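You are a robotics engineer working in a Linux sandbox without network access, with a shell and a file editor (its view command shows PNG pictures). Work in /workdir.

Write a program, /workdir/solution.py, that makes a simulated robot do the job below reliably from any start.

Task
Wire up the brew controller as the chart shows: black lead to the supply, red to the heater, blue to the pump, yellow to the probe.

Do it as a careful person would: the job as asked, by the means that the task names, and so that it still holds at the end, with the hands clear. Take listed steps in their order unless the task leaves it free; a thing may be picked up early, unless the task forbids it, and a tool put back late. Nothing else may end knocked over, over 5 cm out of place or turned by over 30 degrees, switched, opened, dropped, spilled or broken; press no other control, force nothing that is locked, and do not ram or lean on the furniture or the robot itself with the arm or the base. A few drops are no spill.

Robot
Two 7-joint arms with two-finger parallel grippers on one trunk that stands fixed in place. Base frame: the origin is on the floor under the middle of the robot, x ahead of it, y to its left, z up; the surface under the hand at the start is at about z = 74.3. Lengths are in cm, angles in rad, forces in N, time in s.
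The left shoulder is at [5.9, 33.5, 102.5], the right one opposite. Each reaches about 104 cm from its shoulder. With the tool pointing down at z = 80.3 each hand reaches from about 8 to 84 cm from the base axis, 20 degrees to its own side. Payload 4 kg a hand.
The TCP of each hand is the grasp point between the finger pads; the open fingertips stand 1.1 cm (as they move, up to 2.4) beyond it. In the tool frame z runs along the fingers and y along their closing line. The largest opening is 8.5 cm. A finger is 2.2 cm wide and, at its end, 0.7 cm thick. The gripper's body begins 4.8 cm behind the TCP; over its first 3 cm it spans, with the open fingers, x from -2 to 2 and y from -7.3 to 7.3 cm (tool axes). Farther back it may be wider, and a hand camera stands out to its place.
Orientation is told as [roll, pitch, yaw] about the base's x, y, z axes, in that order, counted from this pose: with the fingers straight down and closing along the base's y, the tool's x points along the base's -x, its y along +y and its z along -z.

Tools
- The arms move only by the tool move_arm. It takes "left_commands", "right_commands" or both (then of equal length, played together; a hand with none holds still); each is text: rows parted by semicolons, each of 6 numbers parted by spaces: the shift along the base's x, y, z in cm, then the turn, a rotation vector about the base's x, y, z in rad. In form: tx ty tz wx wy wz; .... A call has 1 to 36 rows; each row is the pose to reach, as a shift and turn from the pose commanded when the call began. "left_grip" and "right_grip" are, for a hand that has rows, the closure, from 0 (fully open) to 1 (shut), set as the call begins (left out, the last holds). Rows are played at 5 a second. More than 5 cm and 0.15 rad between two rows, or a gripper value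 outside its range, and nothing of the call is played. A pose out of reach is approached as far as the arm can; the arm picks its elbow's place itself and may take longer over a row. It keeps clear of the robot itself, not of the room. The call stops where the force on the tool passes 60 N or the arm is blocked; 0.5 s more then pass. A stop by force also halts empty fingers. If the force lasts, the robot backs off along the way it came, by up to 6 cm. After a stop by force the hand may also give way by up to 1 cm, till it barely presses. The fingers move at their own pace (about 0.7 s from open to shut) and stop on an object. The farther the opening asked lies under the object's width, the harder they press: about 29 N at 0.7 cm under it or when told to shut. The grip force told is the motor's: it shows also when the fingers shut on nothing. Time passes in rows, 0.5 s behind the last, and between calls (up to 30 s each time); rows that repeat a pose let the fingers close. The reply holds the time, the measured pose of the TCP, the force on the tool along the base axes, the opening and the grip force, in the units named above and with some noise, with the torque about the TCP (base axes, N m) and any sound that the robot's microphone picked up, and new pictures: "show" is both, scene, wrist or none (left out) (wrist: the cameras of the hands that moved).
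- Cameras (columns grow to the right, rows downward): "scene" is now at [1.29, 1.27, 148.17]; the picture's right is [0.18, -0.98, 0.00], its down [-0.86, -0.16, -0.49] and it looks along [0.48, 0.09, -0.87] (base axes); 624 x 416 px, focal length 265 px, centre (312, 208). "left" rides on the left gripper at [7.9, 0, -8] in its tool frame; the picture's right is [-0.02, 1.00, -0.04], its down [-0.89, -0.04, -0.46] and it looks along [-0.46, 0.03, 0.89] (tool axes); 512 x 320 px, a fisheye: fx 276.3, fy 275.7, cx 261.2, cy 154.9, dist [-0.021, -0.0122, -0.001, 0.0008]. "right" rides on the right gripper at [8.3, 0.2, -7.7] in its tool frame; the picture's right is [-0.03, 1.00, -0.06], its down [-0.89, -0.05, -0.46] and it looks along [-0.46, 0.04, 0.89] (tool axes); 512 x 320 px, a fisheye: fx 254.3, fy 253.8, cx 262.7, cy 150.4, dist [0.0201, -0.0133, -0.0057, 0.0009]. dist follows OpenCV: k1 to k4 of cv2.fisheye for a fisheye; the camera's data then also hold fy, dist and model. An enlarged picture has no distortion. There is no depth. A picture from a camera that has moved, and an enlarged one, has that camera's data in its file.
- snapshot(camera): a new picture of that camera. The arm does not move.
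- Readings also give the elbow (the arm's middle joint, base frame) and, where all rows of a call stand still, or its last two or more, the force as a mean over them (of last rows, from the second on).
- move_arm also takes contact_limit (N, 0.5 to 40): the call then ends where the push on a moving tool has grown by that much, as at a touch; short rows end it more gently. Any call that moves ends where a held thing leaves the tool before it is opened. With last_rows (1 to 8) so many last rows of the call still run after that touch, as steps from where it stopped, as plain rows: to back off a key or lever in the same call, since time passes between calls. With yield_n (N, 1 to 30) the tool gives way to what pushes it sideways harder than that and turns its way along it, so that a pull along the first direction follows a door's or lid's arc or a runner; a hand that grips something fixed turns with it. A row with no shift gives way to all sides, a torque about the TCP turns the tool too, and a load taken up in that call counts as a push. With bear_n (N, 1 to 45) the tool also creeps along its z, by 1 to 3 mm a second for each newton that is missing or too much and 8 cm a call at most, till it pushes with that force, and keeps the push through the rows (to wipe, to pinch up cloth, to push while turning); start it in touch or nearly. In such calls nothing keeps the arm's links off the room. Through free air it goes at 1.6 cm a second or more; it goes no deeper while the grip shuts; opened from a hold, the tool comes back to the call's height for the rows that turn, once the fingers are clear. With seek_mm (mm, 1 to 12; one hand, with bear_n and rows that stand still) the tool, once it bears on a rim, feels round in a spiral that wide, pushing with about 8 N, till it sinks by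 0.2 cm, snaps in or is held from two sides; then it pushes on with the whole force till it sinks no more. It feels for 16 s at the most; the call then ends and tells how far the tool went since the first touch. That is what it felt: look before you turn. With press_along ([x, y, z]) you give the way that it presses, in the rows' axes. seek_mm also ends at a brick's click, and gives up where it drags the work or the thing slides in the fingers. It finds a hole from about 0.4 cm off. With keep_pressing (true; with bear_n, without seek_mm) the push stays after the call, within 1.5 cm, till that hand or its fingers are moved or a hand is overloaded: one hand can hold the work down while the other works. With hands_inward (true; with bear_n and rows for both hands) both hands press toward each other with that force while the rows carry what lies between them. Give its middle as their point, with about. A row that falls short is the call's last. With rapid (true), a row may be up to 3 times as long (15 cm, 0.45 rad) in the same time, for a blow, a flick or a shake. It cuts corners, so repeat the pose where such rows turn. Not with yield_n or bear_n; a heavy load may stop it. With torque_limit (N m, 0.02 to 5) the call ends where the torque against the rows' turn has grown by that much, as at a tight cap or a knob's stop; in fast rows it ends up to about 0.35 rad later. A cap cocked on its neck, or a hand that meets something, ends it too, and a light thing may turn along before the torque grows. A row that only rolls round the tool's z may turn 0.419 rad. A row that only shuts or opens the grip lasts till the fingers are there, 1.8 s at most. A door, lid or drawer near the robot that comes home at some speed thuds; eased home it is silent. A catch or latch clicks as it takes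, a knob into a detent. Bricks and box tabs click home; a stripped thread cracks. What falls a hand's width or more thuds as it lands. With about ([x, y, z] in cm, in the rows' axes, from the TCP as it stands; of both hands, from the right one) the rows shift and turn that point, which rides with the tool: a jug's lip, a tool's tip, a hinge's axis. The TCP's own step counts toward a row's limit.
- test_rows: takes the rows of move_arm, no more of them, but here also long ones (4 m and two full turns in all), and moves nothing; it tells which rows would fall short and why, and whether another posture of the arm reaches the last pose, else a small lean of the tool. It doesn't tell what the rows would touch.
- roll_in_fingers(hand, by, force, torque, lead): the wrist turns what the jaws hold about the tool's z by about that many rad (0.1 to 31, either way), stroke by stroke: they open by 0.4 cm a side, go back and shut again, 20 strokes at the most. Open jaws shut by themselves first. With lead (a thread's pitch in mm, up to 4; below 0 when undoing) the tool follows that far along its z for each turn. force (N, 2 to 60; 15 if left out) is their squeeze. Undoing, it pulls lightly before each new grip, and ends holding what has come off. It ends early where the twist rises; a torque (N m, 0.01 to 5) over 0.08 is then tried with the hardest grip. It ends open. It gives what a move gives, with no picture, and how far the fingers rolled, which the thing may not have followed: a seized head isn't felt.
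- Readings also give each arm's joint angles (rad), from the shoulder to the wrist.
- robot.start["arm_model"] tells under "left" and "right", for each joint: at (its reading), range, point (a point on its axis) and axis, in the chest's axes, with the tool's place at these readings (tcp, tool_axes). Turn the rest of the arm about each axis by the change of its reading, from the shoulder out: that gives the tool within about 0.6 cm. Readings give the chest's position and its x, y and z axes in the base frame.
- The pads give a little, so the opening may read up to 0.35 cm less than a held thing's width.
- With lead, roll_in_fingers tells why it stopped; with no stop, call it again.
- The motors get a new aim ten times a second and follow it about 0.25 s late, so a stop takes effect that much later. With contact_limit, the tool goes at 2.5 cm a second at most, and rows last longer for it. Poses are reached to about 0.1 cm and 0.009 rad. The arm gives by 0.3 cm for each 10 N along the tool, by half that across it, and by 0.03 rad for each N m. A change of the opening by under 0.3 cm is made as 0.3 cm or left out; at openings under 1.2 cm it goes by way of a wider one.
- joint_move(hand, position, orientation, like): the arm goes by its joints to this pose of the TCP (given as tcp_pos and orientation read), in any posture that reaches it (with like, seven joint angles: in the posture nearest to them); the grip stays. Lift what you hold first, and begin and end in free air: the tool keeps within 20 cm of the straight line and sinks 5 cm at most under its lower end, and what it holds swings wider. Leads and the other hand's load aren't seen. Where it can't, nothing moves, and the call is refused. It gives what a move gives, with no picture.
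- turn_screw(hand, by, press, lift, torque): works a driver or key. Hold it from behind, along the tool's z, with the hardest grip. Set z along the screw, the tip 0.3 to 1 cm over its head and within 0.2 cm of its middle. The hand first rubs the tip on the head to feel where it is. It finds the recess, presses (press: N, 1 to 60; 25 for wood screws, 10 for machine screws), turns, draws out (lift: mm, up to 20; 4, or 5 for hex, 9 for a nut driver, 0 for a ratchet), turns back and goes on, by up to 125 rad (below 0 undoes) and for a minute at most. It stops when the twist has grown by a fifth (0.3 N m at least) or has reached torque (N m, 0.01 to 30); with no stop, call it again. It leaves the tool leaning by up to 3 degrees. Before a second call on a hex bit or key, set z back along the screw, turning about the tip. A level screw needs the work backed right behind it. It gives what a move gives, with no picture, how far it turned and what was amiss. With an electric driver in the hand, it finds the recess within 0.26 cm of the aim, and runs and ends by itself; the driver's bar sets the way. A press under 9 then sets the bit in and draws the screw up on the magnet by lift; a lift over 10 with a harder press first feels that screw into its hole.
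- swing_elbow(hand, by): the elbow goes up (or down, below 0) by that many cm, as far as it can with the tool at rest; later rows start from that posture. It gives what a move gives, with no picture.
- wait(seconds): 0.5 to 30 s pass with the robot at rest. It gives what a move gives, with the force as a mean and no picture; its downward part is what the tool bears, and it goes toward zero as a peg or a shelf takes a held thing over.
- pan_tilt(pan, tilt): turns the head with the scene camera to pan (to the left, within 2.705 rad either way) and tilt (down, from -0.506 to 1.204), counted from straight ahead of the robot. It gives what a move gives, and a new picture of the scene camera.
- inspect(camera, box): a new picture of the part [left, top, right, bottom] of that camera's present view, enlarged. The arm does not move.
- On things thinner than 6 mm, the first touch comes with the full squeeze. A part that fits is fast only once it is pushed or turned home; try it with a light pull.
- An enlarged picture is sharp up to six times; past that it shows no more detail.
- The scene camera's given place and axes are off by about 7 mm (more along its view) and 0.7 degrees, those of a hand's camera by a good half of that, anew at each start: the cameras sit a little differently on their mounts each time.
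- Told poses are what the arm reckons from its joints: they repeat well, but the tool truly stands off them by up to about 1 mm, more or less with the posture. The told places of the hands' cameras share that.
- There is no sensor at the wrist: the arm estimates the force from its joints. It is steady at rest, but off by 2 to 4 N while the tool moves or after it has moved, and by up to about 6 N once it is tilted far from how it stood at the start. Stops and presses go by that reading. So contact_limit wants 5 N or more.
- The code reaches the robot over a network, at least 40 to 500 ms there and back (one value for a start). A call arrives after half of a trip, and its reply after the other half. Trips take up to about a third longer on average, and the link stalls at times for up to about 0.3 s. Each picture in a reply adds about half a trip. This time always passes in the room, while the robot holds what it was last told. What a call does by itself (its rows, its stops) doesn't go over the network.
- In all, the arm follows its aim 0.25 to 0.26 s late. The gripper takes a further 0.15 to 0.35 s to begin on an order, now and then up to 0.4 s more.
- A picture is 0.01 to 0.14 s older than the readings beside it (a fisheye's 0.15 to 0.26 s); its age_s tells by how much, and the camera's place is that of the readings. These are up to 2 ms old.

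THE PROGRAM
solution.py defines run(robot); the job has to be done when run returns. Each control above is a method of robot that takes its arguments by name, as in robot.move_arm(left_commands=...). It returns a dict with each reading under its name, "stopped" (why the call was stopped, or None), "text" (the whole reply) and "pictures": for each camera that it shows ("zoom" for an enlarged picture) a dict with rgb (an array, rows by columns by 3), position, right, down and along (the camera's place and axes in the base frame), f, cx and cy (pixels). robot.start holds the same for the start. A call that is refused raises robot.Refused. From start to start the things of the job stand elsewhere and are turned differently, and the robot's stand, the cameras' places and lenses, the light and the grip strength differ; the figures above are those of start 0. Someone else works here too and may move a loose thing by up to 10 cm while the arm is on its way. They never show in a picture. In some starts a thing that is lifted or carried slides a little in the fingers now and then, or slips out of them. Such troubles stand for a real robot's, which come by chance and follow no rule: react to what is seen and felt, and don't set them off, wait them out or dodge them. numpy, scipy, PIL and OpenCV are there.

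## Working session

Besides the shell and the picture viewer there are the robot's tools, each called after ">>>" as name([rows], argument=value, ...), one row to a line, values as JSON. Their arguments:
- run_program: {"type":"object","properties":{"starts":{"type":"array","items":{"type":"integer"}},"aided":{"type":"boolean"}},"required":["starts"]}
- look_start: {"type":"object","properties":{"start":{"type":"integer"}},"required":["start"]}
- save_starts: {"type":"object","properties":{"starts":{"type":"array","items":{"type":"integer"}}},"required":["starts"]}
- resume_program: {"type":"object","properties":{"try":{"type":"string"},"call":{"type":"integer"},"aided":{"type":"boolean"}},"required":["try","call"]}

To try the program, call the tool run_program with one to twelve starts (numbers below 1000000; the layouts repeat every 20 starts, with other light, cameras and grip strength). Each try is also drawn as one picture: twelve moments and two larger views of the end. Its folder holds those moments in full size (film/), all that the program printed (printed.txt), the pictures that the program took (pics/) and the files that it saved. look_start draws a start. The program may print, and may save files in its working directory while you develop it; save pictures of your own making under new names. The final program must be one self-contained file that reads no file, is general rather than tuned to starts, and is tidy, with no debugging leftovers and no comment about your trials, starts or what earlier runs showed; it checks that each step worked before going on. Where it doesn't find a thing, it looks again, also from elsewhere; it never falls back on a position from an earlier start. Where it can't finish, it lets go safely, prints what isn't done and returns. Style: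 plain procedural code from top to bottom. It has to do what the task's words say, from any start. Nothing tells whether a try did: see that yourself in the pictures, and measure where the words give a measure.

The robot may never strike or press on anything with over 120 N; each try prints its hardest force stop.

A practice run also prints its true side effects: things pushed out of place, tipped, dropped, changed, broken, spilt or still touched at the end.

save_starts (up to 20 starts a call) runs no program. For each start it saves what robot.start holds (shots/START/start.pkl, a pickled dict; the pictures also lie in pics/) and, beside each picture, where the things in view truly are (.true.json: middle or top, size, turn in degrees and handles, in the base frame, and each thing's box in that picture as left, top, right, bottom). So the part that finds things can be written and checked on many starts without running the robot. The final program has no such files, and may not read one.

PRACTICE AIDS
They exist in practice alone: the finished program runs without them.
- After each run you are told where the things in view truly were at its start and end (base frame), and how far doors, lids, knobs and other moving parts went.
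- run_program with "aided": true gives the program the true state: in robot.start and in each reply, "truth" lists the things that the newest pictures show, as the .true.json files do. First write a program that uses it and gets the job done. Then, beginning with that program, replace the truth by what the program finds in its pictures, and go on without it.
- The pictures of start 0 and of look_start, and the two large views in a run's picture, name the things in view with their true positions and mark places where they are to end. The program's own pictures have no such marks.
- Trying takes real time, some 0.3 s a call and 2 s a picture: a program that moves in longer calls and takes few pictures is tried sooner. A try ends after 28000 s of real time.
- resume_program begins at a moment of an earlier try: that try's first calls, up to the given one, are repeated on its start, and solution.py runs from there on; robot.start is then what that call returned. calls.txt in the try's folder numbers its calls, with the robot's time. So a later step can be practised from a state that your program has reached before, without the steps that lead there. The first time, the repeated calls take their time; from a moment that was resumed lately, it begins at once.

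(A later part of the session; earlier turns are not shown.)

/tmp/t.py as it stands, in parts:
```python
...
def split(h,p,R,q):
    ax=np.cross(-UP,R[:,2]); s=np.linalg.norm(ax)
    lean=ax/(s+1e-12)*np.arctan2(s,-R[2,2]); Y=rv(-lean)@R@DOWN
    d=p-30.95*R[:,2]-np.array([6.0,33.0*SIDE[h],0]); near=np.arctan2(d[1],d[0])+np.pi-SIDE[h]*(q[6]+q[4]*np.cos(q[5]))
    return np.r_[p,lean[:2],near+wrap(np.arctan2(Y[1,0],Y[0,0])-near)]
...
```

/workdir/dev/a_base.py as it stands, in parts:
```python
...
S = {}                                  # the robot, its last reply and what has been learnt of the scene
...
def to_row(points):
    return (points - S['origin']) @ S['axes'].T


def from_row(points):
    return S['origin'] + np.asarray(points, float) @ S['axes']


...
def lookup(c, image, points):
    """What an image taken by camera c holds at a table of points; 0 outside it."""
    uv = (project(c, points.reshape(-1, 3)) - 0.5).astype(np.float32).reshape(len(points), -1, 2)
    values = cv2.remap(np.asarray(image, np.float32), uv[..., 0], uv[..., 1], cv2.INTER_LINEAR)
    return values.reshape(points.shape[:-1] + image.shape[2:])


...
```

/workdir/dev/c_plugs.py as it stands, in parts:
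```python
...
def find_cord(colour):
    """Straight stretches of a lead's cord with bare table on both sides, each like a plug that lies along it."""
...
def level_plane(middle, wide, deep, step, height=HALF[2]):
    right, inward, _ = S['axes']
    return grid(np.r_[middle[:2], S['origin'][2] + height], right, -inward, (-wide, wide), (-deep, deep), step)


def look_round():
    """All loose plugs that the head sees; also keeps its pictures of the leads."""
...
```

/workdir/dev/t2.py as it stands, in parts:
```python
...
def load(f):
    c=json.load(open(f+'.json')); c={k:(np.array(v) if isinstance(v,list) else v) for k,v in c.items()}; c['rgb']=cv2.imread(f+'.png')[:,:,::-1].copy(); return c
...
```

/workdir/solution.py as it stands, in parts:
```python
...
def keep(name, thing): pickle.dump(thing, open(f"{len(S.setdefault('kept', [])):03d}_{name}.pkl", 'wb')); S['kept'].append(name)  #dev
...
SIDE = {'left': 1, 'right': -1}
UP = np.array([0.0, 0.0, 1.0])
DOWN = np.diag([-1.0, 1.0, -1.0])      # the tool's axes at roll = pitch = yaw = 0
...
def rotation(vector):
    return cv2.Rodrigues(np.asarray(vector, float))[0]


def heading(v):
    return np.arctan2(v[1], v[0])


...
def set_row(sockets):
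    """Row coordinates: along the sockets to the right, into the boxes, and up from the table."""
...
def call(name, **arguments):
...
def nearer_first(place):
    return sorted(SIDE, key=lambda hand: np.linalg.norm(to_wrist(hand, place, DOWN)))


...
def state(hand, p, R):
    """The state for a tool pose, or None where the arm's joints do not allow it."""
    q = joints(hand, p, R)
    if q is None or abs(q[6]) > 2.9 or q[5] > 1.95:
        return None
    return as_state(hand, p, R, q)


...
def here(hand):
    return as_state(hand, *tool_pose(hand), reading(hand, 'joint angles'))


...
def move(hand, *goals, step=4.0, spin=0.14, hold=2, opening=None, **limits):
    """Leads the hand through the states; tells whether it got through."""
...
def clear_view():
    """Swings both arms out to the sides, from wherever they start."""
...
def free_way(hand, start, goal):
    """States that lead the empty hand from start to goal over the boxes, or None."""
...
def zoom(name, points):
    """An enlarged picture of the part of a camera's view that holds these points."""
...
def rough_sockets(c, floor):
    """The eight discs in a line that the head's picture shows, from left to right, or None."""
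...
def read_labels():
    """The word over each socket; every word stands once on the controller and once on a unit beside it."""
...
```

```bash
cd /workdir && ls runs | tail -12 && cat lg
```

```text
028_start112
028_start114
028_start118
029_start112
030_start105
030_start107
030_start108
030_start112
030_start115
030_start116
030_start117
030_start119
#!/usr/bin/env python3
# lg RUN [from] [to] : compact log
import re,sys
out=[]; rnd=-1
for l in open(sys.argv[1]+'/log.txt'):
    l=l.rstrip()
    if ' to [' in l or l.startswith('survey') or 'None snap' in l: continue
    if 'MARK' in l: rnd+=1; mk=l.split()[-1]; continue
    if 'as much as was asked' in l: l='  !felt'
    if l.startswith('  touch') and out and out[-1][1]=='  !felt': out.pop()
    l=re.sub(r'np\.float(64|32)\(([^)]*)\)',r'\2',l).replace('array(','').replace('])',']').replace("'",'')
    l=re.sub(r'(\.\d\d)\d+',r'\1',l); l=re.sub(r'(?<=\S) +',' ',l).replace('[ ','[').replace(' 0.78]',']').replace(' 0.77]',']')
    l=re.sub(r'\{back: \S+ opening: (\S+), facing: (\S+), tilt: (\S+), roll: (\S+), fit.*\}',r'o\1 f\2 t\3 r\4',l)
    if l.startswith('  plan') and out and out[-1][1].startswith('  plan') and '-v' not in sys.argv: out.pop()
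    if l.startswith('  seen'):
        if '-s' not in sys.argv: continue
    if l.startswith('  plan') and any(o[1].startswith('  plan') and o[0]==rnd and o[1].split()[-6:]==l.split()[-6:] for o in out[-3:]): continue
    if l.startswith('   poke') and '-p' not in sys.argv: w=l.split(' end')[0].split(); l='   '+' '.join([x for x in w if '/' not in x]+[w[-1]]+['max',str(max(int(x.split('/')[1].split('(')[0]) for x in w if '/' in x))])
    if '-v' not in sys.argv:
        l=re.sub(r'^(  (touch|width)[^[]*)\[.*',r'\1',l); l=re.sub(r'\([-\d,]*;[^)]*\)','',l); l=re.sub(r'close err .* tilt','T',l); l=l.replace(' o2.8 f1 t0.3 r0 ',' ').replace('poke ','')
    if l.startswith('labels'): continue
    if not l.startswith(' ') and not l.startswith('END'): l=f'#{rnd}@{mk} '+re.sub(r',? ?\(\[[^\]]*\], 0\.5\d?\)','',l)
    out.append((rnd,l))
a=[int(x) for x in sys.argv[2:] if x[0]!='-']+[0,999][len([x for x in sys.argv[2:] if x[0]!='-']):]
line=''
for r,l in out:
    if a[0]<=r<=a[1]: line+=('\n' if l[0]!=' ' else ' |')+l.strip()[:220]
print(line)
```

```bash
cd /workdir && for s in 105 108 115 116 117 119; do echo "== $s"; ./lg runs/030_start$s | cut -c1-330; done
```

```text
== 105

#0@31 black [0, 3] [([36.13, 3.7 ], 0.65)] 94.7 |plan [36.3 3.74] -2.76 0.99 right o2.8 f1 t0.0 r0 None |T 90 |touch -0.25 |width 1.55 -0.1 |landing [4. -8.] |lay [36. 2.2 8.55]
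#1@51 black [0, 3] [([36.19, 2.89], 0.93), ([8.91, -10.39], 0.65)] 164.5 |plan [36.14 2.63] -0.54 0.97 right 3 |T 90 |touch -0.24 |width 1.55 -0.09 |landing [36. -3.] |side 0.17 0.13 -0.0 0.64 |[-0.02 0. ] home 0.09/7 max 10
#2@82 black [0] [([16.69, -9.45], 0.9)] 251.1 |plan [16.66 -9.78] -0.68 0.95 right o2.8 f1 t0.42 r0 0 |T 90 |touch -0.26 |width 1.75 -0.11 |side 0.1 0.25 -0.02 0.61 |[-0.01 0. ] home 0.08/15 max 19
#3@113 red [1, 5] [([-42.66, 3.66], 0.93), ([-41.59, 0.04], 0.93), ([-47.53, -2.02], 0.67), ([-50.87, -5.43], 0.66)] 332.6 |plan [-41.87 0.16] -1.12 0.94 left 1 |T 89 |touch -0.21 |width 1.55 -0.06 |landing [-48. -3.] |side 0.05 0.08 0.03 0.62 |[-0.03 -0.05] home 0.12/14 max 14
#4@145 red [5] [([-39.53, -8.65], 0.95)] 420.5 |plan [-39.56 -8.8] 1.26 0.94 left 5 |T 79 |touch 0.16 |width 1.55 0.31 |side 0.11 0.24 0.19 0.54 |[-0.05 -0.04] home -0.00/8 max 8
#5@174 blue [2, 6] [([-24.08, -7.45], 0.99), ([-36.88, -14.05], 0.95)] 497.8 |plan [-24.17 -7.47] -3.0 0.96 left 2 |T 90 |touch 0.26 |width 1.55 0.41 |landing [-44. -8.] |side 0.04 -0.05 0.0 0.66 |[-0.07 -0.01] home 0.06/10 max 11
#6@207 blue [6] [([-31.47, -12.39], 0.95)] 589.6 |plan [-31.4 -12.57] 1.19 0.97 left 6 |T 100 |touch -0.21 |width 1.75 -0.06 |side 0.08 0.26 -0.17 0.55 |[0.01 -0.08] home 0.17/12 max 13
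#7@236 yellow [4, 7] [([46.79, 16.86], 0.93), ([50.84, 14.87], 0.91)] 666.2 |plan [46.8 16.57] -0.0 0.94 right o2.8 f1 t0.42 r0 7 |T 90 |touch -0.28 |width 1.55 -0.13 |landing [54. 3.] |side 0.21 0.09 -0.02 0.56 |[0.04 0.02] home 0.03/9 max 14
#8@270 yellow [4] [([44.31, -3.34], 0.82)] 759.1 |plan [44.21 -3.67] -0.71 0.94 right 4 |T 90 |touch -0.25 |width 1.55 -0.1 |side 0.03 0.12 -0.0 0.54 |[0.04 -0.07] home 0.12/16 max 16
END [0, 1, 2, 3, 4, 5, 6, 7] 839.0
== 108

#0@32 black [0, 3] [([14.25, -8.53], 0.96), ([28.76, -15.12], 0.83)] 88.6 |plan [14.18 -8.55] 2.97 0.97 right 3 |T 90 |touch 0.1 |width 1.48 0.25 |landing [32. -5.5] |side -0.02 0.31 -0.01 0.61 |[0.03 0.02] home 0.04/17 max 19
#1@66 black [0] [([21.33, -5.54], 0.66)] 182.0 |plan [21.08 -5.49] -1.33 0.97 right o2.8 f1 t0.3 r0.15 0 |T 90 |touch 0.15 |width 1.48 0.3 |side 0.06 0.49 -0.01 0.55 |[0. 0.07] home 0.08/16 max 20
#2@97 red [1, 5] [([-49.43, 2.23], 0.95), ([-43.59, 5.41], 0.95)] 255.7 |plan [-43.27 4.73] -0.1 0.97 left 1 |T 90 |touch 0.07 |width 1.48 0.22 |landing [-48. -3.] |side 0.13 0.14 -0.01 0.63 |[-0.04 -0.06] home 0.18/10 max 12
#3@129 red [5] [([-43.26, -4.96], 0.94)] 335.4 |plan [-42.84 -5.38] 0.99 0.96 left 5 |T 90 |touch 0.07 |width 1.48 0.22 |side 0.22 0.27 -0.02 0.63 |[-0.1 0.01] home 0.11/11 max 11
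#4@159 blue [2, 6] [([-29.21, -1.36], 0.9), ([-31.99, 1.01], 0.88)] 409.8 |plan [-31.74 0.38] -3.11 0.97 left o2.8 f-1 t-0.25 r0 None |T 90 |touch 0.08 |width 1.48 0.23 |landing [-54. 3.] |lay [-37.17 -2.99 8.98] |!felt |POSTURE left
#5@183 blue [2, 6] [([-40.8 , -1.89], 0.98), ([-37.23, -2.66], 0.96)] 480.6 |plan [-36.91 -3.15] 0.75 0.98 left 2 |T 90 |touch 0.1 |width 1.48 0.25 |landing [-46. -5.5] |side 0.17 0.25 -0.01 0.67 |[-0.05 0.03] home -0.11/10 max 10
#6@217 blue [6] [([-35.9 , -8.47], 0.95)] 564.5 |plan [-35.57 -8.88] 1.0 0.98 left o2.8 f1 t0.42 r0 6 |T 90 |touch 0.07 |width 1.48 0.22 |side 0.21 0.38 -0.01 0.6 |[0.05 0.02] home -0.07/10 max 13
#7@247 yellow [4, 7] [([39.56, -2.76], 0.92), ([45.73, 5.76], 0.92)] 642.4 |plan [39.33 -2.98] 0.82 0.95 right 7 |T 90 |touch 0.09 |width 1.48 0.24 |landing [54. 3.] |side -0.02 0.29 -0.0 0.49 |[-0.05 0.01] home 0.05/14 max 17
#8@283 yellow [4] [([48.95, -1.82], 0.91)] 728.7 |plan [48.39 -2.19] -0.76 0.95 right 4 |T 90 |touch 0.09 |width 1.48 0.24 |side 0.03 0.3 -0.01 0.51 |[0.05 -0.01] home 0.07/12 max 14
END [0, 1, 2, 3, 4, 5, 6, 7] 804.7
== 115

#0@34 black [0, 3] [([33.9 , -1.76], 0.68)] 101.5 |plan [35.9 -1.39] 3.07 0.68 right o2.8 f-1 t0.3 r0 3 |T 90 |touch 1.14
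#1@43 black [0, 3] [([34.03, -1.74], 0.64)] 121.8 |plan [35.95 -1.38] 3.09 0.65 right o2.8 f-1 t0.3 r0 3 |T 90 |touch 1.16
#2@53 black [0, 3] [([34.01, -1.78], 0.65)] 139.7 |plan [34.01 -1.78] -2.97 0.65 right o2.8 f-1 t0.3 r0 3
#3@59 black [0, 3] [([34.04, -1.71], 0.64)] 150.1 |search [34. 11.] right [(yellow, [42.98, 9.82,], 0.92), (yellow, [41.02, 11.22,], 0.9)] |search [38. -8.] right [(black, [33.92, -1.87,], 0.71)] |pinch [33. 6.2] 0.81 right o2.0 f1 t0.0 r0 |touch -0.1 |width 0.38 -0.1 |landing [16. -8.] |lay [48. 2.57 8.55]
#4@83 black [0, 3] [([44.96, -6.32], 0.85), ([25.79, -0.16], 0.81)] 219.7 |plan [45.04 -6.61] -2.67 0.76 right 3 |T 80 |touch -0.19 |width 1.57 -0.04 |landing [30. -5.5] |side -0.18 0.17 0.14 0.54 |[0.01 -0.09] home 0.16/20 max 23
#5@116 black [0] [([19.9 , -10.89], 0.89)] 310.6 |plan [19.88 -11.] -1.39 0.96 right 0 |T 90 |touch -0.17 |width 1.57 -0.02 |side -0.1 -0.09 -0.06 0.58 |[0.01 0.01] home 0.20/11 max 11
#6@145 red [1, 5] [([-32.05, 24.37], 0.78), ([-36.62, 25.6 ], 0.71)] 385.3 |plan [-36.44 25.02] 0.49 0.93 left 1 |T 90 |touch -0.29 |width 1.57 -0.14 |landing [-48. -3.] |side 0.1 0.11 -0.0 0.6 |[-0.07 0.07] home 0.19/15 max 17
#7@179 red [5] [([-40.47, -9. ], 0.86)] 476.8 |plan [-40.41 -9.34] 1.1 0.94 left 5 |T 99 |touch -0.27 |width 1.57 -0.12 |side -0.06 0.32 -0.15 0.6 |[-0.06 0.04] home 0.10/13 max 15
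#8@210 blue [2, 6] [([-29.73, 0.57], 0.94), ([-28.01, -2.62], 0.93)] 555.3 |plan [-29.72 0.24] 3.01 0.95 left o2.8 f1 t0.3 r0.28 2 |T 90 |touch -0.17 |width 1.63 -0.02 |landing [-42. -5.5] |side 0.21 0.02 -0.02 0.68 |[-0.03 -0.08] home 0.03/10 max 10
#9@244 blue [6] [([-26.46, -9.96], 0.94), ([-10.25, -10.17], 0.6)] 641.5 |plan [-26.43 -10.26] 0.61 0.96 left 6 |T 90 |touch -0.28 |width 1.57 -0.13 |side 0.2 0.15 -0.01 0.58 |[-0.01 0.03] home -0.03/10 max 11
#10@274 yellow [4, 7] [([37.43, -0.67], 0.66), ([41.24, 12.19], 0.64), ([37.8 , 4.43], 0.64)] 716.4 |plan [37.43 -0.67] 0.34 0.66 right 7
#11@281 yellow [4, 7] [([37.42, -0.57], 0.65), ([41.24, 12.19], 0.65), ([37.77, 4.43], 0.64)] 726.5 |plan [40.96 11.75] -0.65 0.84 right 7
#12@295 yellow [4, 7] [([37.42, -0.64], 0.65), ([41.25, 12.2 ], 0.65), ([37.78, 4.36], 0.64)] 748.6 |plan [39.07 8.23] -0.11 0.76 right 7 |T 100 |touch -0.17 |width 1.6 -0.02 |landing [54. 3.] |side 0.52 0.63 -0.18 0.66 |[0.06 -0.05] home 0.19/14 max 18
#13@332 yellow [4] [([32.58, -16.76], 0.74), ([33.25, -14.55], 0.66), ([46.37, -2.11], 0.65)] 839.7 |plan [32.58 -16.76] 2.8 0.74 right o2.8 f-1 t0.3 r0 4
#14@339 yellow [4] [([32.6 , -16.74], 0.74), ([33.27, -14.54], 0.67), ([46.35, -2.13], 0.65)] 848.7 |plan [33.27 -14.54] -0.01 0.67 right 4
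#15@345 yellow [4] [([32.58, -16.78], 0.73), ([33.25, -14.52], 0.67), ([46.28, -2.18], 0.66)] 857.5 |plan [45.98 -2.78] -0.92 0.87 right 4 |T 99 |touch -0.21 |width 1.57 -0.06 |side 0.12 0.09 -0.16 0.63 |[0.02 -0.08] home 0.24/16 max 18
END [0, 1, 2, 3, 4, 5, 6, 7] 938.0
== 116

#0@34 black [0, 3] [([30.32, -12.36], 0.97), ([27.87, -10.22], 0.89)] 105.4 |plan [27.79 -10.12] 2.3 0.98 right 3 |T 90 |touch 0.62
#1@44 black [0, 3] [([30.33, -12.34], 0.97), ([27.85, -10.22], 0.9)] 135.5 |plan [30.25 -12.27] 2.6 0.97 right o2.2 f1 t0.3 r0 3 |T 90 |touch 0.39 |width 1.48 0.54 |landing [30. -5.5] |side -0.08 0.07 -0.02 0.64 |[-0.04 0.1 ] home 0.15/18 max 18
#2@79 black [0] [([26.55, -7.52], 0.77)] 232.7 |plan [26.4 -7.55] -1.31 0.96 left 0 |T 90 |touch -0.05 |width 1.48 0.1 |side 0.28 0.24 -0.0 0.59 |[0.18 -0.06] home 0.24/10 max 10
#3@108 red [1, 5] [([-41.5 , 1.13], 0.91), ([-48.93, -5.29], 0.91)] 314.2 |plan [-41.13 0.62] 0.49 0.95 left 1 |T 90 |touch -0.07 |width 1.48 0.08 |landing [-48. -3.] |side 0.06 0.25 -0.02 0.55 |[-0.02 0.05] home 0.24/17 max 20
#4@141 red [5] [([-43.65, -6.49], 0.94)] 404.3 |plan [-43.17 -6.95] 1.02 0.96 left 5 |T 90 |touch -0.06 |width 1.48 0.09 |side 0.1 0.23 -0.04 0.52 |[-0.03 0.05] home -0.03/14 max 15
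#5@173 blue [2, 6] [([-22.56, -6.92], 0.93), ([-30.32, -9.79], 0.92)] 489.5 |plan [-30. -9.99] 2.8 0.97 left 2 |T 90 |touch -0.08 |width 1.48 0.07 |landing [-42. -8.] |side 0.3 0.17 -0.02 0.65 |[0.03 -0.01] home -0.09/15 max 15
#6@206 blue [6] [([-24.71, -7.31], 0.95)] 581.2 |plan [-24.43 -7.86] 0.07 0.97 left 6 |T 90 |touch -0.03 |width 1.48 0.12 |side 0.26 0.14 0.04 0.56 |[0.01 -0.03] home 0.01/14 max 15
#7@238 yellow [4, 7] [([45.91, 2.79], 0.95), ([50.76, -3.59], 0.94)] 663.5 |plan [45.65 2.8] -0.95 0.95 right 7 |T 90 |touch 0.05 |width 1.48 0.2 |landing [54. 3.] |side -0.15 0.1 -0.06 0.5 |[0.05 -0.02] home 0.08/11 max 11
#8@273 yellow [4] [([50.42, -0.98], 0.94)] 755.8 |plan [50.22 -0.83] -0.85 0.95 right 4 |T 90 |touch 0.04 |width 1.48 0.19 |side 0.11 0.12 -0.01 0.54 |[0.01 -0. ] home -0.09/18 max 21
END [0, 1, 2, 3, 4, 5, 6, 7] 848.1
== 117

#0@32 black [0, 3] [([28.96, -5.97], 0.95), ([26.81, -2.25], 0.95)] 97.9 |plan [28.99 -6.13] 2.72 0.96 right o2.8 f-1 t0.3 r-0.15 3
#1@49 black [0, 3] [([28.97, -5.96], 0.95), ([26.78, -2.29], 0.93)] 144.5 |plan [33.37 3.22] -0.3 0.75 right 3
#2@57 black [0, 3] [([28.97, -5.96], 0.95), ([26.82, -2.23], 0.91)] 159.3 |plan [26.7 -2.69] 2.64 0.87 right o2.8 f-1 t0.3 r-0.28 3 |T 90 |touch -0.08 |width 1.67 0.07 |landing [34. -8.] |side -0.1 -0.08 -0.01 0.65 |[0.01 0.06] home -0.03/15 max 19
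#3@92 black [0] [([22.5 , -7.56], 0.79)] 253.9 |plan [22.48 -7.76] -1.18 0.95 right o2.8 f1 t0.42 r0 0 |T 90 |touch -0.19 |width 1.61 -0.04 |side 0.07 0.07 0.01 0.6 |[0.02 -0.04] home -0.04/22 max 23
#4@127 red [1, 5] [([-45.27, 7.06], 0.94), ([-42.01, 8.81], 0.9)] 340.5 |plan [-41.85 8.77] 0.39 0.94 left 1 |T 90 |touch -0.14 |width 1.61 0.01 |landing [-48. -3.] |side 0.11 0.05 0.0 0.63 |[0.07 0.1 ] home 0.01/15 max 18
#5@162 red [5] [([-40.57, -9.65], 0.93)] 431.2 |plan [-40.51 -9.54] 1.01 0.94 left 5 |T 90 |touch -0.15 |width 1.61 -0.0 |side 0.04 0.09 0.0 0.57 |[0.05 0.04] home 0.08/22 max 25
#6@197 blue [2, 6] [([-24.18, -10.94], 0.95), ([-30.33, -10.92], 0.95)] 516.9 |plan [-24.23 -11.14] 3.08 0.97 left o2.8 f1 t0.3 r0.15 2 |T 90 |touch -0.09 |width 1.65 0.06 |landing [-42. -5.5] |side 0.05 0.1 0.01 0.68 |[0.06 -0.11] home -0.05/18 max 28
#7@234 blue [6] [([-29.41, -10.84], 0.95)] 613.5 |plan [-29.36 -10.83] 1.16 0.95 left 6 |T 90 |touch -0.14 |width 1.61 0.01 |side 0.15 0.04 -0.01 0.57 |[0.08 0.12] home 0.09/19 max 21
#8@266 yellow [4, 7] [([38.65, 18.23], 0.83), ([36.04, 4.21], 0.76), ([44.01, 16.45], 0.66)] 694.2 |plan [36.22 4.33] -0.31 0.75 right 7
#9@281 yellow [4, 7] [([38.65, 18.22], 0.81), ([36.05, 4.26], 0.76), ([44.13, 16.53], 0.64)] 719.3 |plan [39.01 18.2] -0.21 0.94 right 7 |T 90 |touch -0.15 |width 1.61 -0.0 |landing [54. 3.] |side 0.06 0.12 -0.01 0.59 |[0.04 -0.13] missed 1.42/8 max 8 |[-0.02 0.01] missed 1.32/7 max 7 |[0.02 0.2 ] home 0.12/10 max 10
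#10@328 yellow [4] [([43.24, -2.32], 0.82)] 827.2 |plan [43.47 -2.48] -0.7 0.93 right 4 |T 90 |touch -0.17 |width 1.61 -0.02 |side -0.02 0.08 0.01 0.65 |[0.05 -0.02] home 0.12/17 max 19
END [0, 1, 2, 3, 4, 5, 6, 7] 908.6
== 119

#0@32 black [0, 3] [([30.51, -1.65], 0.9), ([28.13, 1.43], 0.88)] 92.5 |plan [30.46 -1.57] 2.44 0.98 right 3 |T 90 |touch -0.19 |width 1.56 -0.04 |landing [32. -5.5] |side 0.07 0.12 -0.02 0.58 |[-0.05 0.02] home 0.05/17 max 19
#1@64 black [0] [([23.55, -6.58], 0.83)] 192.4 |plan [23.41 -6.67] -0.87 0.97 right 0 |T 90 |touch -0.2 |width 1.56 -0.05 |side 0.13 0.22 -0.03 0.6 |[-0.01 0.12] home 0.10/10 max 11
#2@94 red [1, 5] [([-39.46, 18.27], 0.93), ([-34.18, 16.95], 0.92)] 274.3 |plan [-34.31 16.84] -0.45 0.94 left 1 |T 88 |touch -0.19 |width 1.56 -0.04 |landing [-48. -3.] |side -0.07 0.06 0.03 0.6 |[0.03 -0.02] home 0.07/20 max 22
#3@129 red [5] [([-39.45, -10.56], 0.94)] 368.7 |plan [-39.38 -10.71] 1.0 0.94 left 5 |T 90 |touch -0.18 |width 1.56 -0.03 |side 0.11 0.01 -0.01 0.63 |[0.02 0.02] home -0.03/12 max 14
#4@159 blue [2, 6] [([-31.08, -5.23], 0.97), ([-36.25, -5.59], 0.96)] 450.2 |plan [-31.12 -5.33] -2.86 0.95 left 2 |T 90 |touch -0.18 |width 1.56 -0.03 |landing [-44. -5.5] |side 0.14 0.06 -0.01 0.63 |[0.01 -0.03] home 0.16/10 max 10
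#5@193 blue [6] [([-31.56, -12.76], 0.95)] 543.9 |plan [-31.37 -12.92] 1.16 0.97 left 6 |T 90 |touch -0.17 |width 1.56 -0.02 |side 0.18 0.06 -0.0 0.51 |[0.07 0. ] home -0.02/18 max 19
#6@227 yellow [4, 7] [([46.15, 7.39], 0.91), ([42.3 , 2.68], 0.9)] 628.7 |plan [42.3 2.72] 0.9 0.95 right 7 |T 90 |touch -0.21 |width 1.56 -0.06 |landing [54. 3.] |side 0.06 0.15 -0.03 0.57 |[0.01 0. ] home 0.05/8 max 8
#7@261 yellow [4] [([45.25, -2.64], 0.81)] 722.1 |plan [45.06 -2.77] -0.67 0.94 right 4 |T 90 |touch -0.2 |width 1.56 -0.05 |side -0.02 0.19 -0.02 0.6 |[-0.05 0.03] home 0.10/18 max 19
END [0, 1, 2, 3, 4, 5, 6, 7] 808.2
```

```bash
cd /workdir && ./lg runs/030_start107 0 6 -s | cut -c1-500; ./lg runs/030_start112 0 8 | cut -c1-400; cat dev/rounds.py; cat dev/t26.py; ls runs/030_start107 | head -50
```

```text
#0@33 black [0, 3] [([30.89, 1.79], 0.65), ([-70.84, 31.65], 0.64), ([28.16, 1.2 ], 0.61)] 93.9 |plan [30.89 1.79] -3.01 0.65 right o2.8 f-1 t0.3 r-0.15 3 |seen [(yellow, [32.64, 6.98,], 0.96), (black, [30.91, 1.54,], 0.85), (black, [28.17, 1.18,], 0.85)]
#1@38 black [0, 3] [([-70.84, 31.63], 0.64), ([30.87, 1.76], 0.62)] 106.1
#2@42 black [0, 3] [([-70.82, 31.63], 0.64), ([30.89, 1.83], 0.63)] 106.1
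#3@45 black [0, 3] [([30.91, 1.85], 0.68), ([-70.84, 31.62], 0.65), ([28.15, 1.23], 0.61)] 106.1
#4@48 black [0, 3] [([30.9 , 1.81], 0.64), ([-70.82, 31.6 ], 0.64)] 106.1
#5@51 black [0, 3] [([-70.83, 31.62], 0.64), ([30.88, 1.79], 0.63), ([28.19, 1.12], 0.6)] 106.1
#6@54 black [0, 3] [([-70.83, 31.66], 0.64), ([30.9 , 1.81], 0.64)] 106.1

#0@32 black [0, 3] [([30.31, -4.99], 0.92), ([25.24, -2.02], 0.91)] 74.2 |plan [30.11 -5.05] 2.4 0.96 right o2.8 f1 t0.3 r-0.15 3 |T 90 |touch -0.03 |width 1.57 0.12 |landing [30. -5.5] |side 0.15 0.37 0.06 0.58 |[0.11 0.07] stuck -0.09/25 max 30 |side -0.74 -0.02 -0.43 0.6 |BAD HOLD |lay [10.83 -7.2 8.62]
#1@86 black [0, 3] [([19.62, -6.75], 0.9), ([11.65, -5.44], 0.89)] 198.9 |plan [19.51 -7.05] -0.78 0.95 left 3 |T 90 |touch -0.04 |width 1.51 0.11 |landing [32. -5.5] |side 0.18 0.14 -0.03 0.59 |[0.03 0.05] home 0.10/14 max 14
#2@120 black [0] [([18.68, -11.65], 0.77)] 290.9 |plan [18.56 -11.81] -1.39 0.97 left 0 |T 97 |touch -0.03 |width 1.51 0.12 |side 0.15 0.19 -0.13 0.56 |[0.02 -0.01] home 0.08/19 max 22
#3@153 red [1, 5] [([-43.91, 5.79], 0.92), ([-47.27, 9.11], 0.92)] 365.4 |plan [-43.91 5.65] -0.68 0.95 left 1 |T 90 |touch -0.04 |width 1.51 0.11 |landing [-48. -3.] |side 0.05 0.1 -0.02 0.6 |[0.05 -0.01] home 0.22/14 max 15
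#4@185 red [5] [([-38.95, -7.72], 0.91)] 446.3 |!! move_arm None pop |landing [-48. -3.] |side 0.07 0.02 0.0 0.59 |[-0.06 0.02] home 0.19/14 max 14
#5@215 red [5] [([-38.84, -7.54], 0.9)] 529.0 |!! move_arm None pop |landing [-48. -3.] |side 0.06 -0.03 -0.02 0.59 |[0.02 -0. ] home 0.14/14 max 14
#6@246 red [5] [([-38.81, -7.48], 0.9)] 612.7 |!! move_arm None pop |landing [-48. -3.] |side 0.0 0.02 0.01 0.6 |[0.02 0.05] home 0.10/13 max 15
#7@276 red [5] [([-38.73, -7.67], 0.89)] 696.3 |!! move_arm None pop |landing [-48. -3.] |side -0.01 -0.06 0.01 0.61 |[0. 0.02] home 0.20/12 max 13
#8@306 red [5] [([-38.6 , -7.68], 0.9)] 779.1 |!! move_arm None pop |landing [-48. -3.] |side 0.02 -0.08 0.0 0.6 |[-0.01 -0.01] home 0.21/14 max 15
from PIL import Image
def draw_plug(c,pose,tint=None,size=200,half=3.5):
    R=plug_axes(pose); uv=project(c,pose[:3])[0]; s=c['f']/((pose[:3]-c['position'])@c['along'])*half; k=size/(2*s)
    A=np.array([[k,0,size/2-k*(uv[0]-0.5)-0.5],[0,k,size/2-k*(uv[1]-0.5)-0.5]])
    outs=[]
    for src in ([c['rgb']] if tint is None else [c['rgb'],np.dstack([tint*255]*3).astype(np.uint8)]):
        im=cv2.warpAffine(src,A,(size,size),flags=cv2.INTER_CUBIC)
        P=np.array([[a,b,d] for a in(-1,1) for b in(-1,1) for d in(-1,1)])*HALF
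        q=(project(c,pose[:3]+P@R.T)-uv)*k+size/2
        cv2.polylines(im,[cv2.convexHull((q*16).astype(np.int32))],True,(0,255,0),1,cv2.LINE_AA,4)
        q=((project(c,pose[:3]+np.array([[1.425,0,0],[2.4,0,0]])@R.T)-uv)*k+size/2)
        cv2.line(im,tuple((q[0]*16).astype(int)),tuple((q[1]*16).astype(int)),(0,255,255),1,cv2.LINE_AA,4); outs.append(im)
    return np.hstack(outs)
def sheet(ims,cols):
    while len(ims)%cols: ims.append(ims[0]*0)
    Image.fromarray(np.vstack([np.hstack(ims[i:i+cols]) for i in range(0,len(ims),cols)])).save('view/m.png')
import glob
run=sys.argv[1]; sv=pickle.load(open(glob.glob(run+'/*survey.pkl')[0],'rb')); set_row(sv[3]); ims=[]
fs=sorted(glob.glob(run+'/*round.pkl')); pick=[int(a) for a in sys.argv[2:]] or range(len(fs))
for i in pick:
    cs=pickle.load(open(fs[i],'rb')); P=level_plane(from_row([0,0,0]),56,23,0.2 if len(pick)>4 else 0.15); out=np.zeros(P.shape,np.uint8)
    for c in cs[::-1]:
        ok=in_view(c,P); out[ok]=lookup(c,c['rgb'],P)[ok]
    cv2.putText(out,str(i),(3,16),0,0.6,(255,255,255),2); ims.append(out)
sheet(ims,3 if len(pick)>4 else 2)
S.update(pickle.load(open('runs/030_start112/mark_185.pkl','rb'))[0])
import glob
cs=pickle.load(open(sorted(glob.glob('runs/030_start112/*round.pkl'))[4],'rb')); it=iter(cs); zoom=lambda *a: next(it); park=lambda h:None; keep=lambda *a:None
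plugs=look_round(); print([(p['colour'],to_row(p['pose'][:3]),round(p['pose'][3]-heading(S['axes'][1]),2),round(p['score'],2)) for p in plugs])
p=likely(plugs)[0]; w=list(takes(p,plugs,list(SIDE),GRASPS)); print(len(w), sum(fingers_free(g,p,plugs) for g in GRASPS))
000_survey.pkl
001_labels.pkl
002_labels.pkl
003_round.pkl
004_close.pkl
005_round.pkl
006_round.pkl
007_round.pkl
008_round.pkl
009_round.pkl
010_round.pkl
011_round.pkl
012_round.pkl
013_round.pkl
014_round.pkl
015_round.pkl
016_round.pkl
017_round.pkl
018_round.pkl
019_round.pkl
020_close.pkl
021_side.pkl
022_round.pkl
023_close.pkl
024_side.pkl
025_round.pkl
026_close.pkl
027_side.pkl
028_round.pkl
029_close.pkl
030_side.pkl
031_round.pkl
032_close.pkl
033_side.pkl
034_round.pkl
035_close.pkl
036_side.pkl
037_round.pkl
calls.txt
film
film.png
log.txt
mark_114.pkl
mark_147.pkl
mark_183.pkl
mark_212.pkl
mark_247.pkl
mark_278.pkl
mark_33.pkl
mark_38.pkl
```

```bash
cd /workdir && cat > dev/t30.py <<'E'
from PIL import Image
S.update(pickle.load(open('runs/030_start107/mark_33.pkl','rb'))[0])
hand,c,point,x,truth=pickle.load(open('runs/030_start107/004_close.pkl','rb'))
cs=pickle.load(open('runs/030_start107/003_round.pkl','rb')); it=iter(cs); zoom=lambda *a: next(it); park=lambda h:None; keep=lambda *a:None
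plugs=look_round()
P=level_plane(from_row([40,6,0]),22,22,0.08)
a=lookup(cs[2],cs[2]['rgb'],P).astype(np.uint8)
m=S['overview'][2][1]
b=np.dstack([lookup(cs[2],m[k],P) for k in ('yellow','black','blue')])*255
im=cv2.resize(c['rgb'],(int(c['rgb'].shape[1]*a.shape[0]/c['rgb'].shape[0]),a.shape[0]))
Image.fromarray(np.hstack([a,b.astype(np.uint8),im])).save('view/m.png')
print([(to_row(f['pose'][:3]),round(f['score'],2)) for f in find_cord('black')])
print(S['blocks'])
E
./rt dev/t30.py
```

```text
[(array([30.6 ,  4.8 ,  0.78]), np.float32(0.34)), (array([27.8 ,  3.2 ,  0.78]), np.float32(0.56)), (array([28.4 ,  1.2 ,  0.78]), np.float32(0.36))]
[[np.float64(-24.519017486169297), np.float64(-18.519017486169297), -0.1, 14.5, 8.6, 0], [np.float64(-21.519017486169297), np.float64(24.537607060074762), -0.1, 12.0, 8.6, 0], [np.float64(-10.640041555620133), np.float64(10.565204214972958), -0.1, 11.0, 12.4, 0], [np.float64(20.537607060074762), np.float64(25.537607060074762), 7.0, 12.5, 14.0, 0], [-23.5, 23.5, 17.0, 45.0, 42.0, 0]]
```

View /workdir/view/m.png

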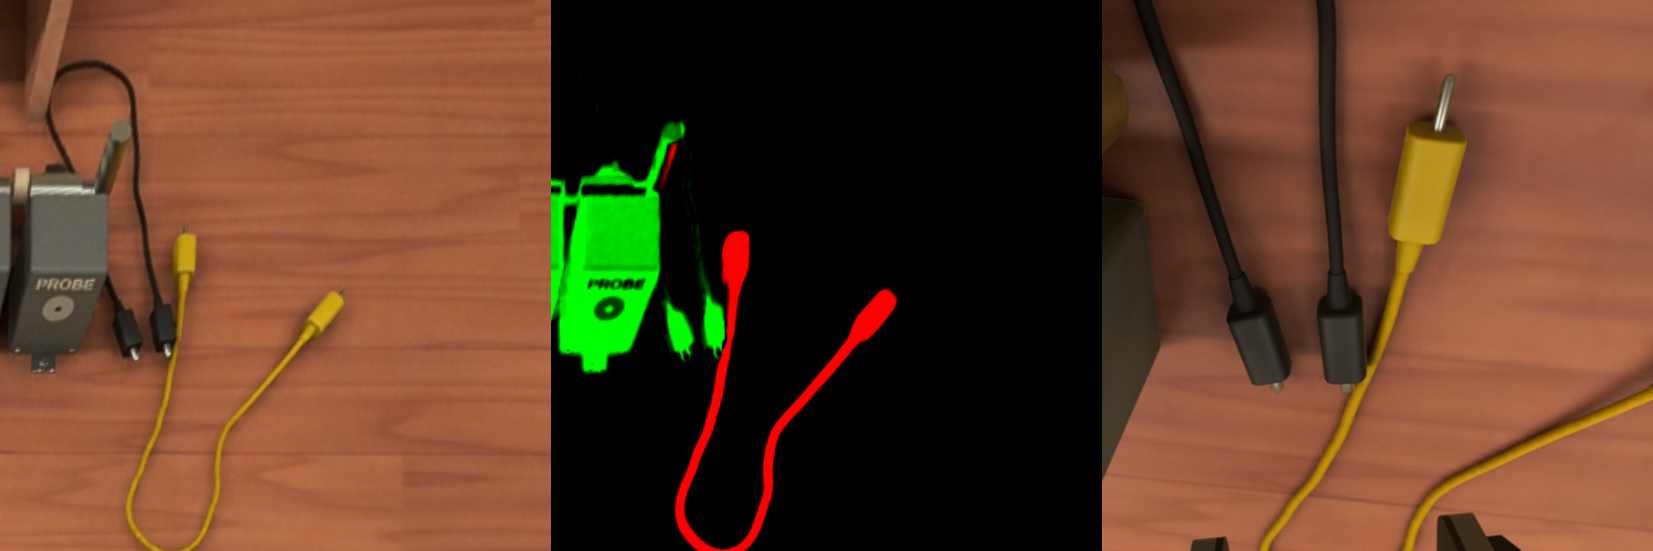

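```bash
cd /workdir && cat > dev/t31.py <<'E'
from PIL import Image
import glob
rows=[]
for spec in sys.argv[1:]:
    run,i,e=spec.split(':'); i=int(i); e=float(e); run=glob.glob('runs/'+run)[0]
    mk=sorted(glob.glob(run+'/mark_*.pkl'),key=lambda f:int(f.split('_')[-1][:-4]))[i]
    S.update(pickle.load(open(mk,'rb'))[0])
    cs=pickle.load(open(sorted(glob.glob(run+'/*round.pkl'))[i],'rb')); it=iter(cs); zoom=lambda *a: next(it); park=lambda h:None; keep=lambda *a:None
    plugs=look_round()
    j=0 if abs(e)<20 else 1 if e<0 else 2
    P=level_plane(from_row([e,4,0]),20,23,0.1)
    a=lookup(cs[j],cs[j]['rgb'],P).astype(np.uint8)
    m=S['overview'][j][1]; L={k:lookup(cs[j],m[k],P) for k in m}
    b=np.clip(L['red'][...,None]*[255,0,0]+L['yellow'][...,None]*[200,200,0]+L['blue'][...,None]*[0,80,255]+L['black'][...,None]*[0,255,160],0,255)
    rows.append(np.hstack([a,b.astype(np.uint8)]))
    print(spec,[(p['colour'],to_row(p['pose'][:3])[:2].round(0),round(float(p['score']),2)) for p in plugs])
while len(rows)%2: rows.append(rows[0]*0)
Image.fromarray(np.vstack([np.hstack(rows[i:i+2]) for i in range(0,len(rows),2)])).save('view/m.png')
E
./rt dev/t31.py 030_start115:10:40 030_start105:0:40 030_start107:0:40 030_start117:8:40 | sed 's/array//g'
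```

```text
030_start115:10:40 [('yellow', ([37., -0.]), 0.65), ('yellow', ([41., 12.]), 0.65), ('yellow', ([38.,  4.]), 0.64), ('yellow', ([41., -6.]), 0.52), ('yellow', ([36., -5.]), 0.52)]
030_start105:0:40 [('blue', ([-24.,  -7.]), 0.99), ('blue', ([-37., -13.]), 0.94), ('yellow', ([47., 17.]), 0.94), ('red', ([-42.,   0.]), 0.93), ('red', ([-43.,   4.]), 0.93), ('yellow', ([51., 15.]), 0.91), ('red', ([-51.,  -5.]), 0.66), ('red', ([-48.,  -2.]), 0.66), ('black', ([36.,  4.]), 0.65), ('yellow', ([45.,  6.]), 0.52), ('yellow', ([51., -1.]), 0.52), ('yellow', ([47., 10.]), 0.51), ('yellow', ([50.,  9.]), 0.5)]
030_start107:0:40 [('blue', ([-34.,  -0.]), 0.99), ('red', ([-44.,   6.]), 0.95), ('red', ([-48.,  -0.]), 0.94), ('blue', ([-29.,   4.]), 0.93), ('yellow', ([33.,  7.]), 0.89), ('yellow', ([44.,  3.]), 0.81), ('black', ([31.,  2.]), 0.65), ('black', ([-71.,  32.]), 0.63), ('black', ([28.,  1.]), 0.6), ('yellow', ([32., -2.]), 0.54), ('yellow', ([ 36., -10.]), 0.53), ('red', ([-49., -16.]), 0.53), ('black', ([-72.,   0.]), 0.52), ('red', ([-46., -19.]), 0.51), ('yellow', ([37., -4.]), 0.51), ('yellow', ([41., -1.]), 0.51)]
030_start117:8:40 [('yellow', ([39., 18.]), 0.82), ('yellow', ([36.,  4.]), 0.76), ('yellow', ([44., 16.]), 0.64), ('yellow', ([40., 12.]), 0.51), ('yellow', ([37., 13.]), 0.5)]
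```

View /workdir/view/m.png

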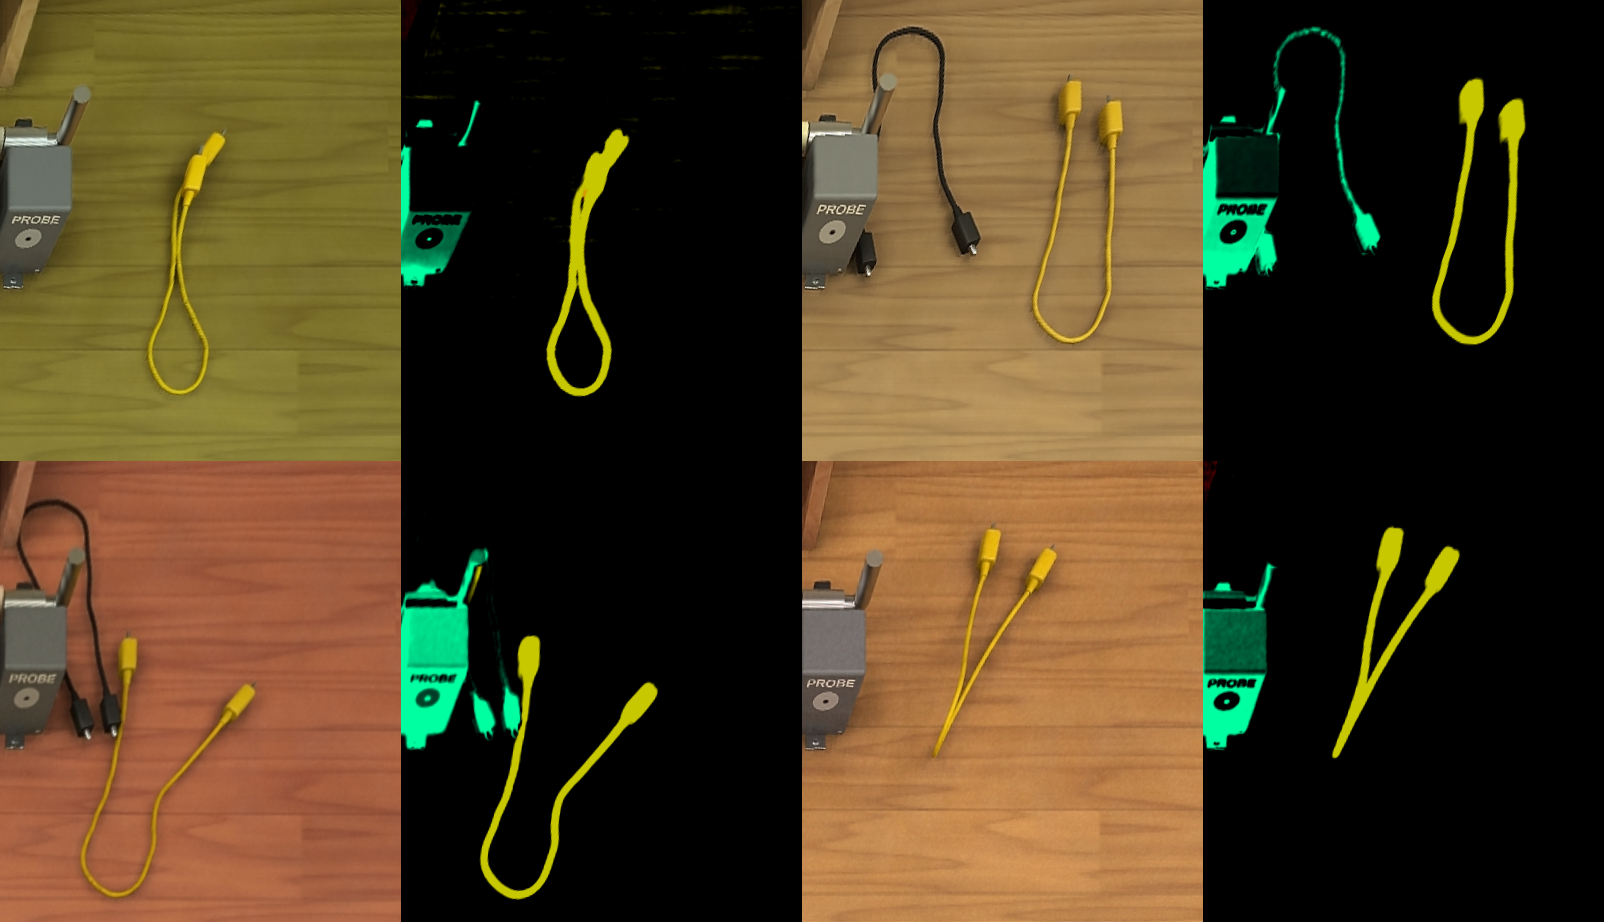

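```bash
cd /workdir && ls runs/030_start107 | grep -v pkl; ls runs/030_start107/pics | head -30 | tr '\n' ' '; echo; ls runs | tr '\n' ' '; python3 - <<'E'
import pickle
d=pickle.load(open('/workdir/data/3.pkl','rb'))
print(type(d), {k:(type(v).__name__, len(v) if hasattr(v,'__len__') else '') for k,v in d.items()} if isinstance(d,dict) else [type(x) for x in d])
print([t for t in d['truth'] if 'plug' in t['name']][:2])
E
ls dev | tr '\n' ' '; nproc; free -g | head -2; df -h . | tail -1
```

```text
calls.txt
film
film.png
log.txt
pics
printed.txt
solution.py
000_left.json 000_left.png 000_right.json 000_right.png 000_scene.json 000_scene.png 006_scene.json 006_scene.png 007_zoom.json 007_zoom.png 013_left.json 013_left.png 016_left.json 016_left.png 018_left.json 018_left.png 021_left.json 021_left.png 024_left.json 024_left.png 030_right.json 030_right.png 032_right.json 032_right.png 035_right.json 035_right.png 037_right.json 037_right.png 040_right.json 040_right.png 
002_start0 004_start0 005_start1 005_start12 006_start1 006_start11 006_start12 007_start0 007_start1 007_start12 008_start0 009_start0 010_start0 011_start0 012_start10 012_start2 012_start3 012_start4 012_start5 012_start6 012_start7 012_start8 012_start9 013_start11 013_start13 013_start14 013_start15 013_start16 013_start17 013_start18 013_start19 014_start0 015_start0 016_start0 017_start0 018_start0 019_start0 020_start0 021_start0 022_start0 022_start1 022_start10 022_start12 023_start10 024_start11 025_start11 026_start11 027_start1 027_start10 028_start103 028_start105 028_start111 028_start112 028_start114 028_start118 029_start112 030_start105 030_start107 030_start108 030_start112 030_start115 030_start116 030_start117 030_start119 <class 'dict'> {'head': ('dict', 9), 'truth': ('list', 12),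 'row': ('dict', 9), 'rough': ('ndarray', 8), 'tiles': ('list', 3), 'over': ('list', 0), 'close': ('list', 6), 'sock': ('ndarray', 8), 'cal': ('dict', 3), 'table': ('float64', '')}
[{'name': 'black plug', 'centre': [50.4, -31.2, 74.6], 'size': [1.6, 1.6, 5.0], 'yaw': -97.0, 'tilt': 90, 'foot_top_z': [73.8, 75.4]}, {'name': 'black plug', 'centre': [46.1, -37.4, 74.6], 'size': [1.6, 1.6, 5.0], 'yaw': -91.0, 'tilt': 90, 'foot_top_z': [73.8, 75.4]}]
LIB a_base.py b_survey.py base.py c_plugs.py d_act.py draw.py e1.py e2.py e3.py e4.py e5.py kin.py mkcal.py motion.py old_d_act.py plugs.py rings.py rounds.py t1.py t10.py t11.py t12.py t13.py t14.py t15.py t16.py t17.py t18.py t19.py t2.py t20.py t21.py t22.py t23.py t24.py t25.py t26.py t3.py t30.py t31.py t4.py t5.py t6.py t7.py t8.py t9.py x1.py x2.py x3.py x4.py x5.py x6.py x7.py 2
               total        used        free      shared  buff/cache   available
Mem:               3           0           2           0           0           3
/dev/vda        252G  4.9G   77G   6% /
```

```bash
cd /workdir && cp -r dev dev_bak2 && cat > dev/x8.py <<'E'


def run(robot):
    S.clear()
    S.update(robot=robot, start=robot.start, reply=robot.start, labels=[], seated={}, popped=False)
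    clear_view()
    S['errors'] = {name: np.zeros(6) for name in ('left', 'right', 'scene')}
    S['head'] = call('pan_tilt', pan=0, tilt=0.88)['pictures']['scene']
    truth = S['truth']
    front = zoom('scene', np.array([[x, 55 * side, 79] for x in (48, 85) for side in (-1, 1)]))
    rough = rough_sockets(front, 0.45)
    if rough is None:
        print('NO SOCKETS'); keep('front', front); return
    set_row(rough)
    S['labels'] = read_labels()
    print(S['labels'] == ['SUPPLY', 'HEATER', 'PUMP', 'SUPPLY', 'PROBE', 'HEATER', 'PUMP', 'PROBE'], np.diff(np.sort(S['dbg'], axis=1))[:, -1].min().round(2))
    planes = [level_plane(from_row([e, 5, 0]), 26, 28, 0.2) for e in (0, -46, 46)]
    tiles = [zoom('scene', plane[[0, -1]][:, [0, -1]]) for plane in planes]
    close = []
    for colour in ('black', 'yellow', 'red', 'blue'):
        ts = [t for t in truth if t['name'] == colour + ' plug']
        if not ts: continue
        place = np.mean([t['centre'] for t in ts], axis=0)
        hand = nearer_first(place)[0]
        for turn in (0, 0.7 * SIDE[hand], -0.7 * SIDE[hand], 1.5 * SIDE[hand]):
            R = rotation(UP * (heading(S['axes'][1]) + turn)) @ DOWN
            x = state(hand, place + 11.5 * UP, R)
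            if x is not None and free_way(hand, here(hand), x):
                move(hand, *free_way(hand, here(hand), x), opening=4.5)
                plane = level_plane(place, 7, 7, 0.15)
                close.append((hand, zoom(hand, plane[[0, -1]][:, [0, -1]]), place))
                break
    pickle.dump(dict(truth=truth, tiles=tiles, close=close, sock=rough), open('set.pkl', 'wb'))
E
cat $(cat dev/LIB) dev/x8.py > solution.py
```

```text
(no output)
```

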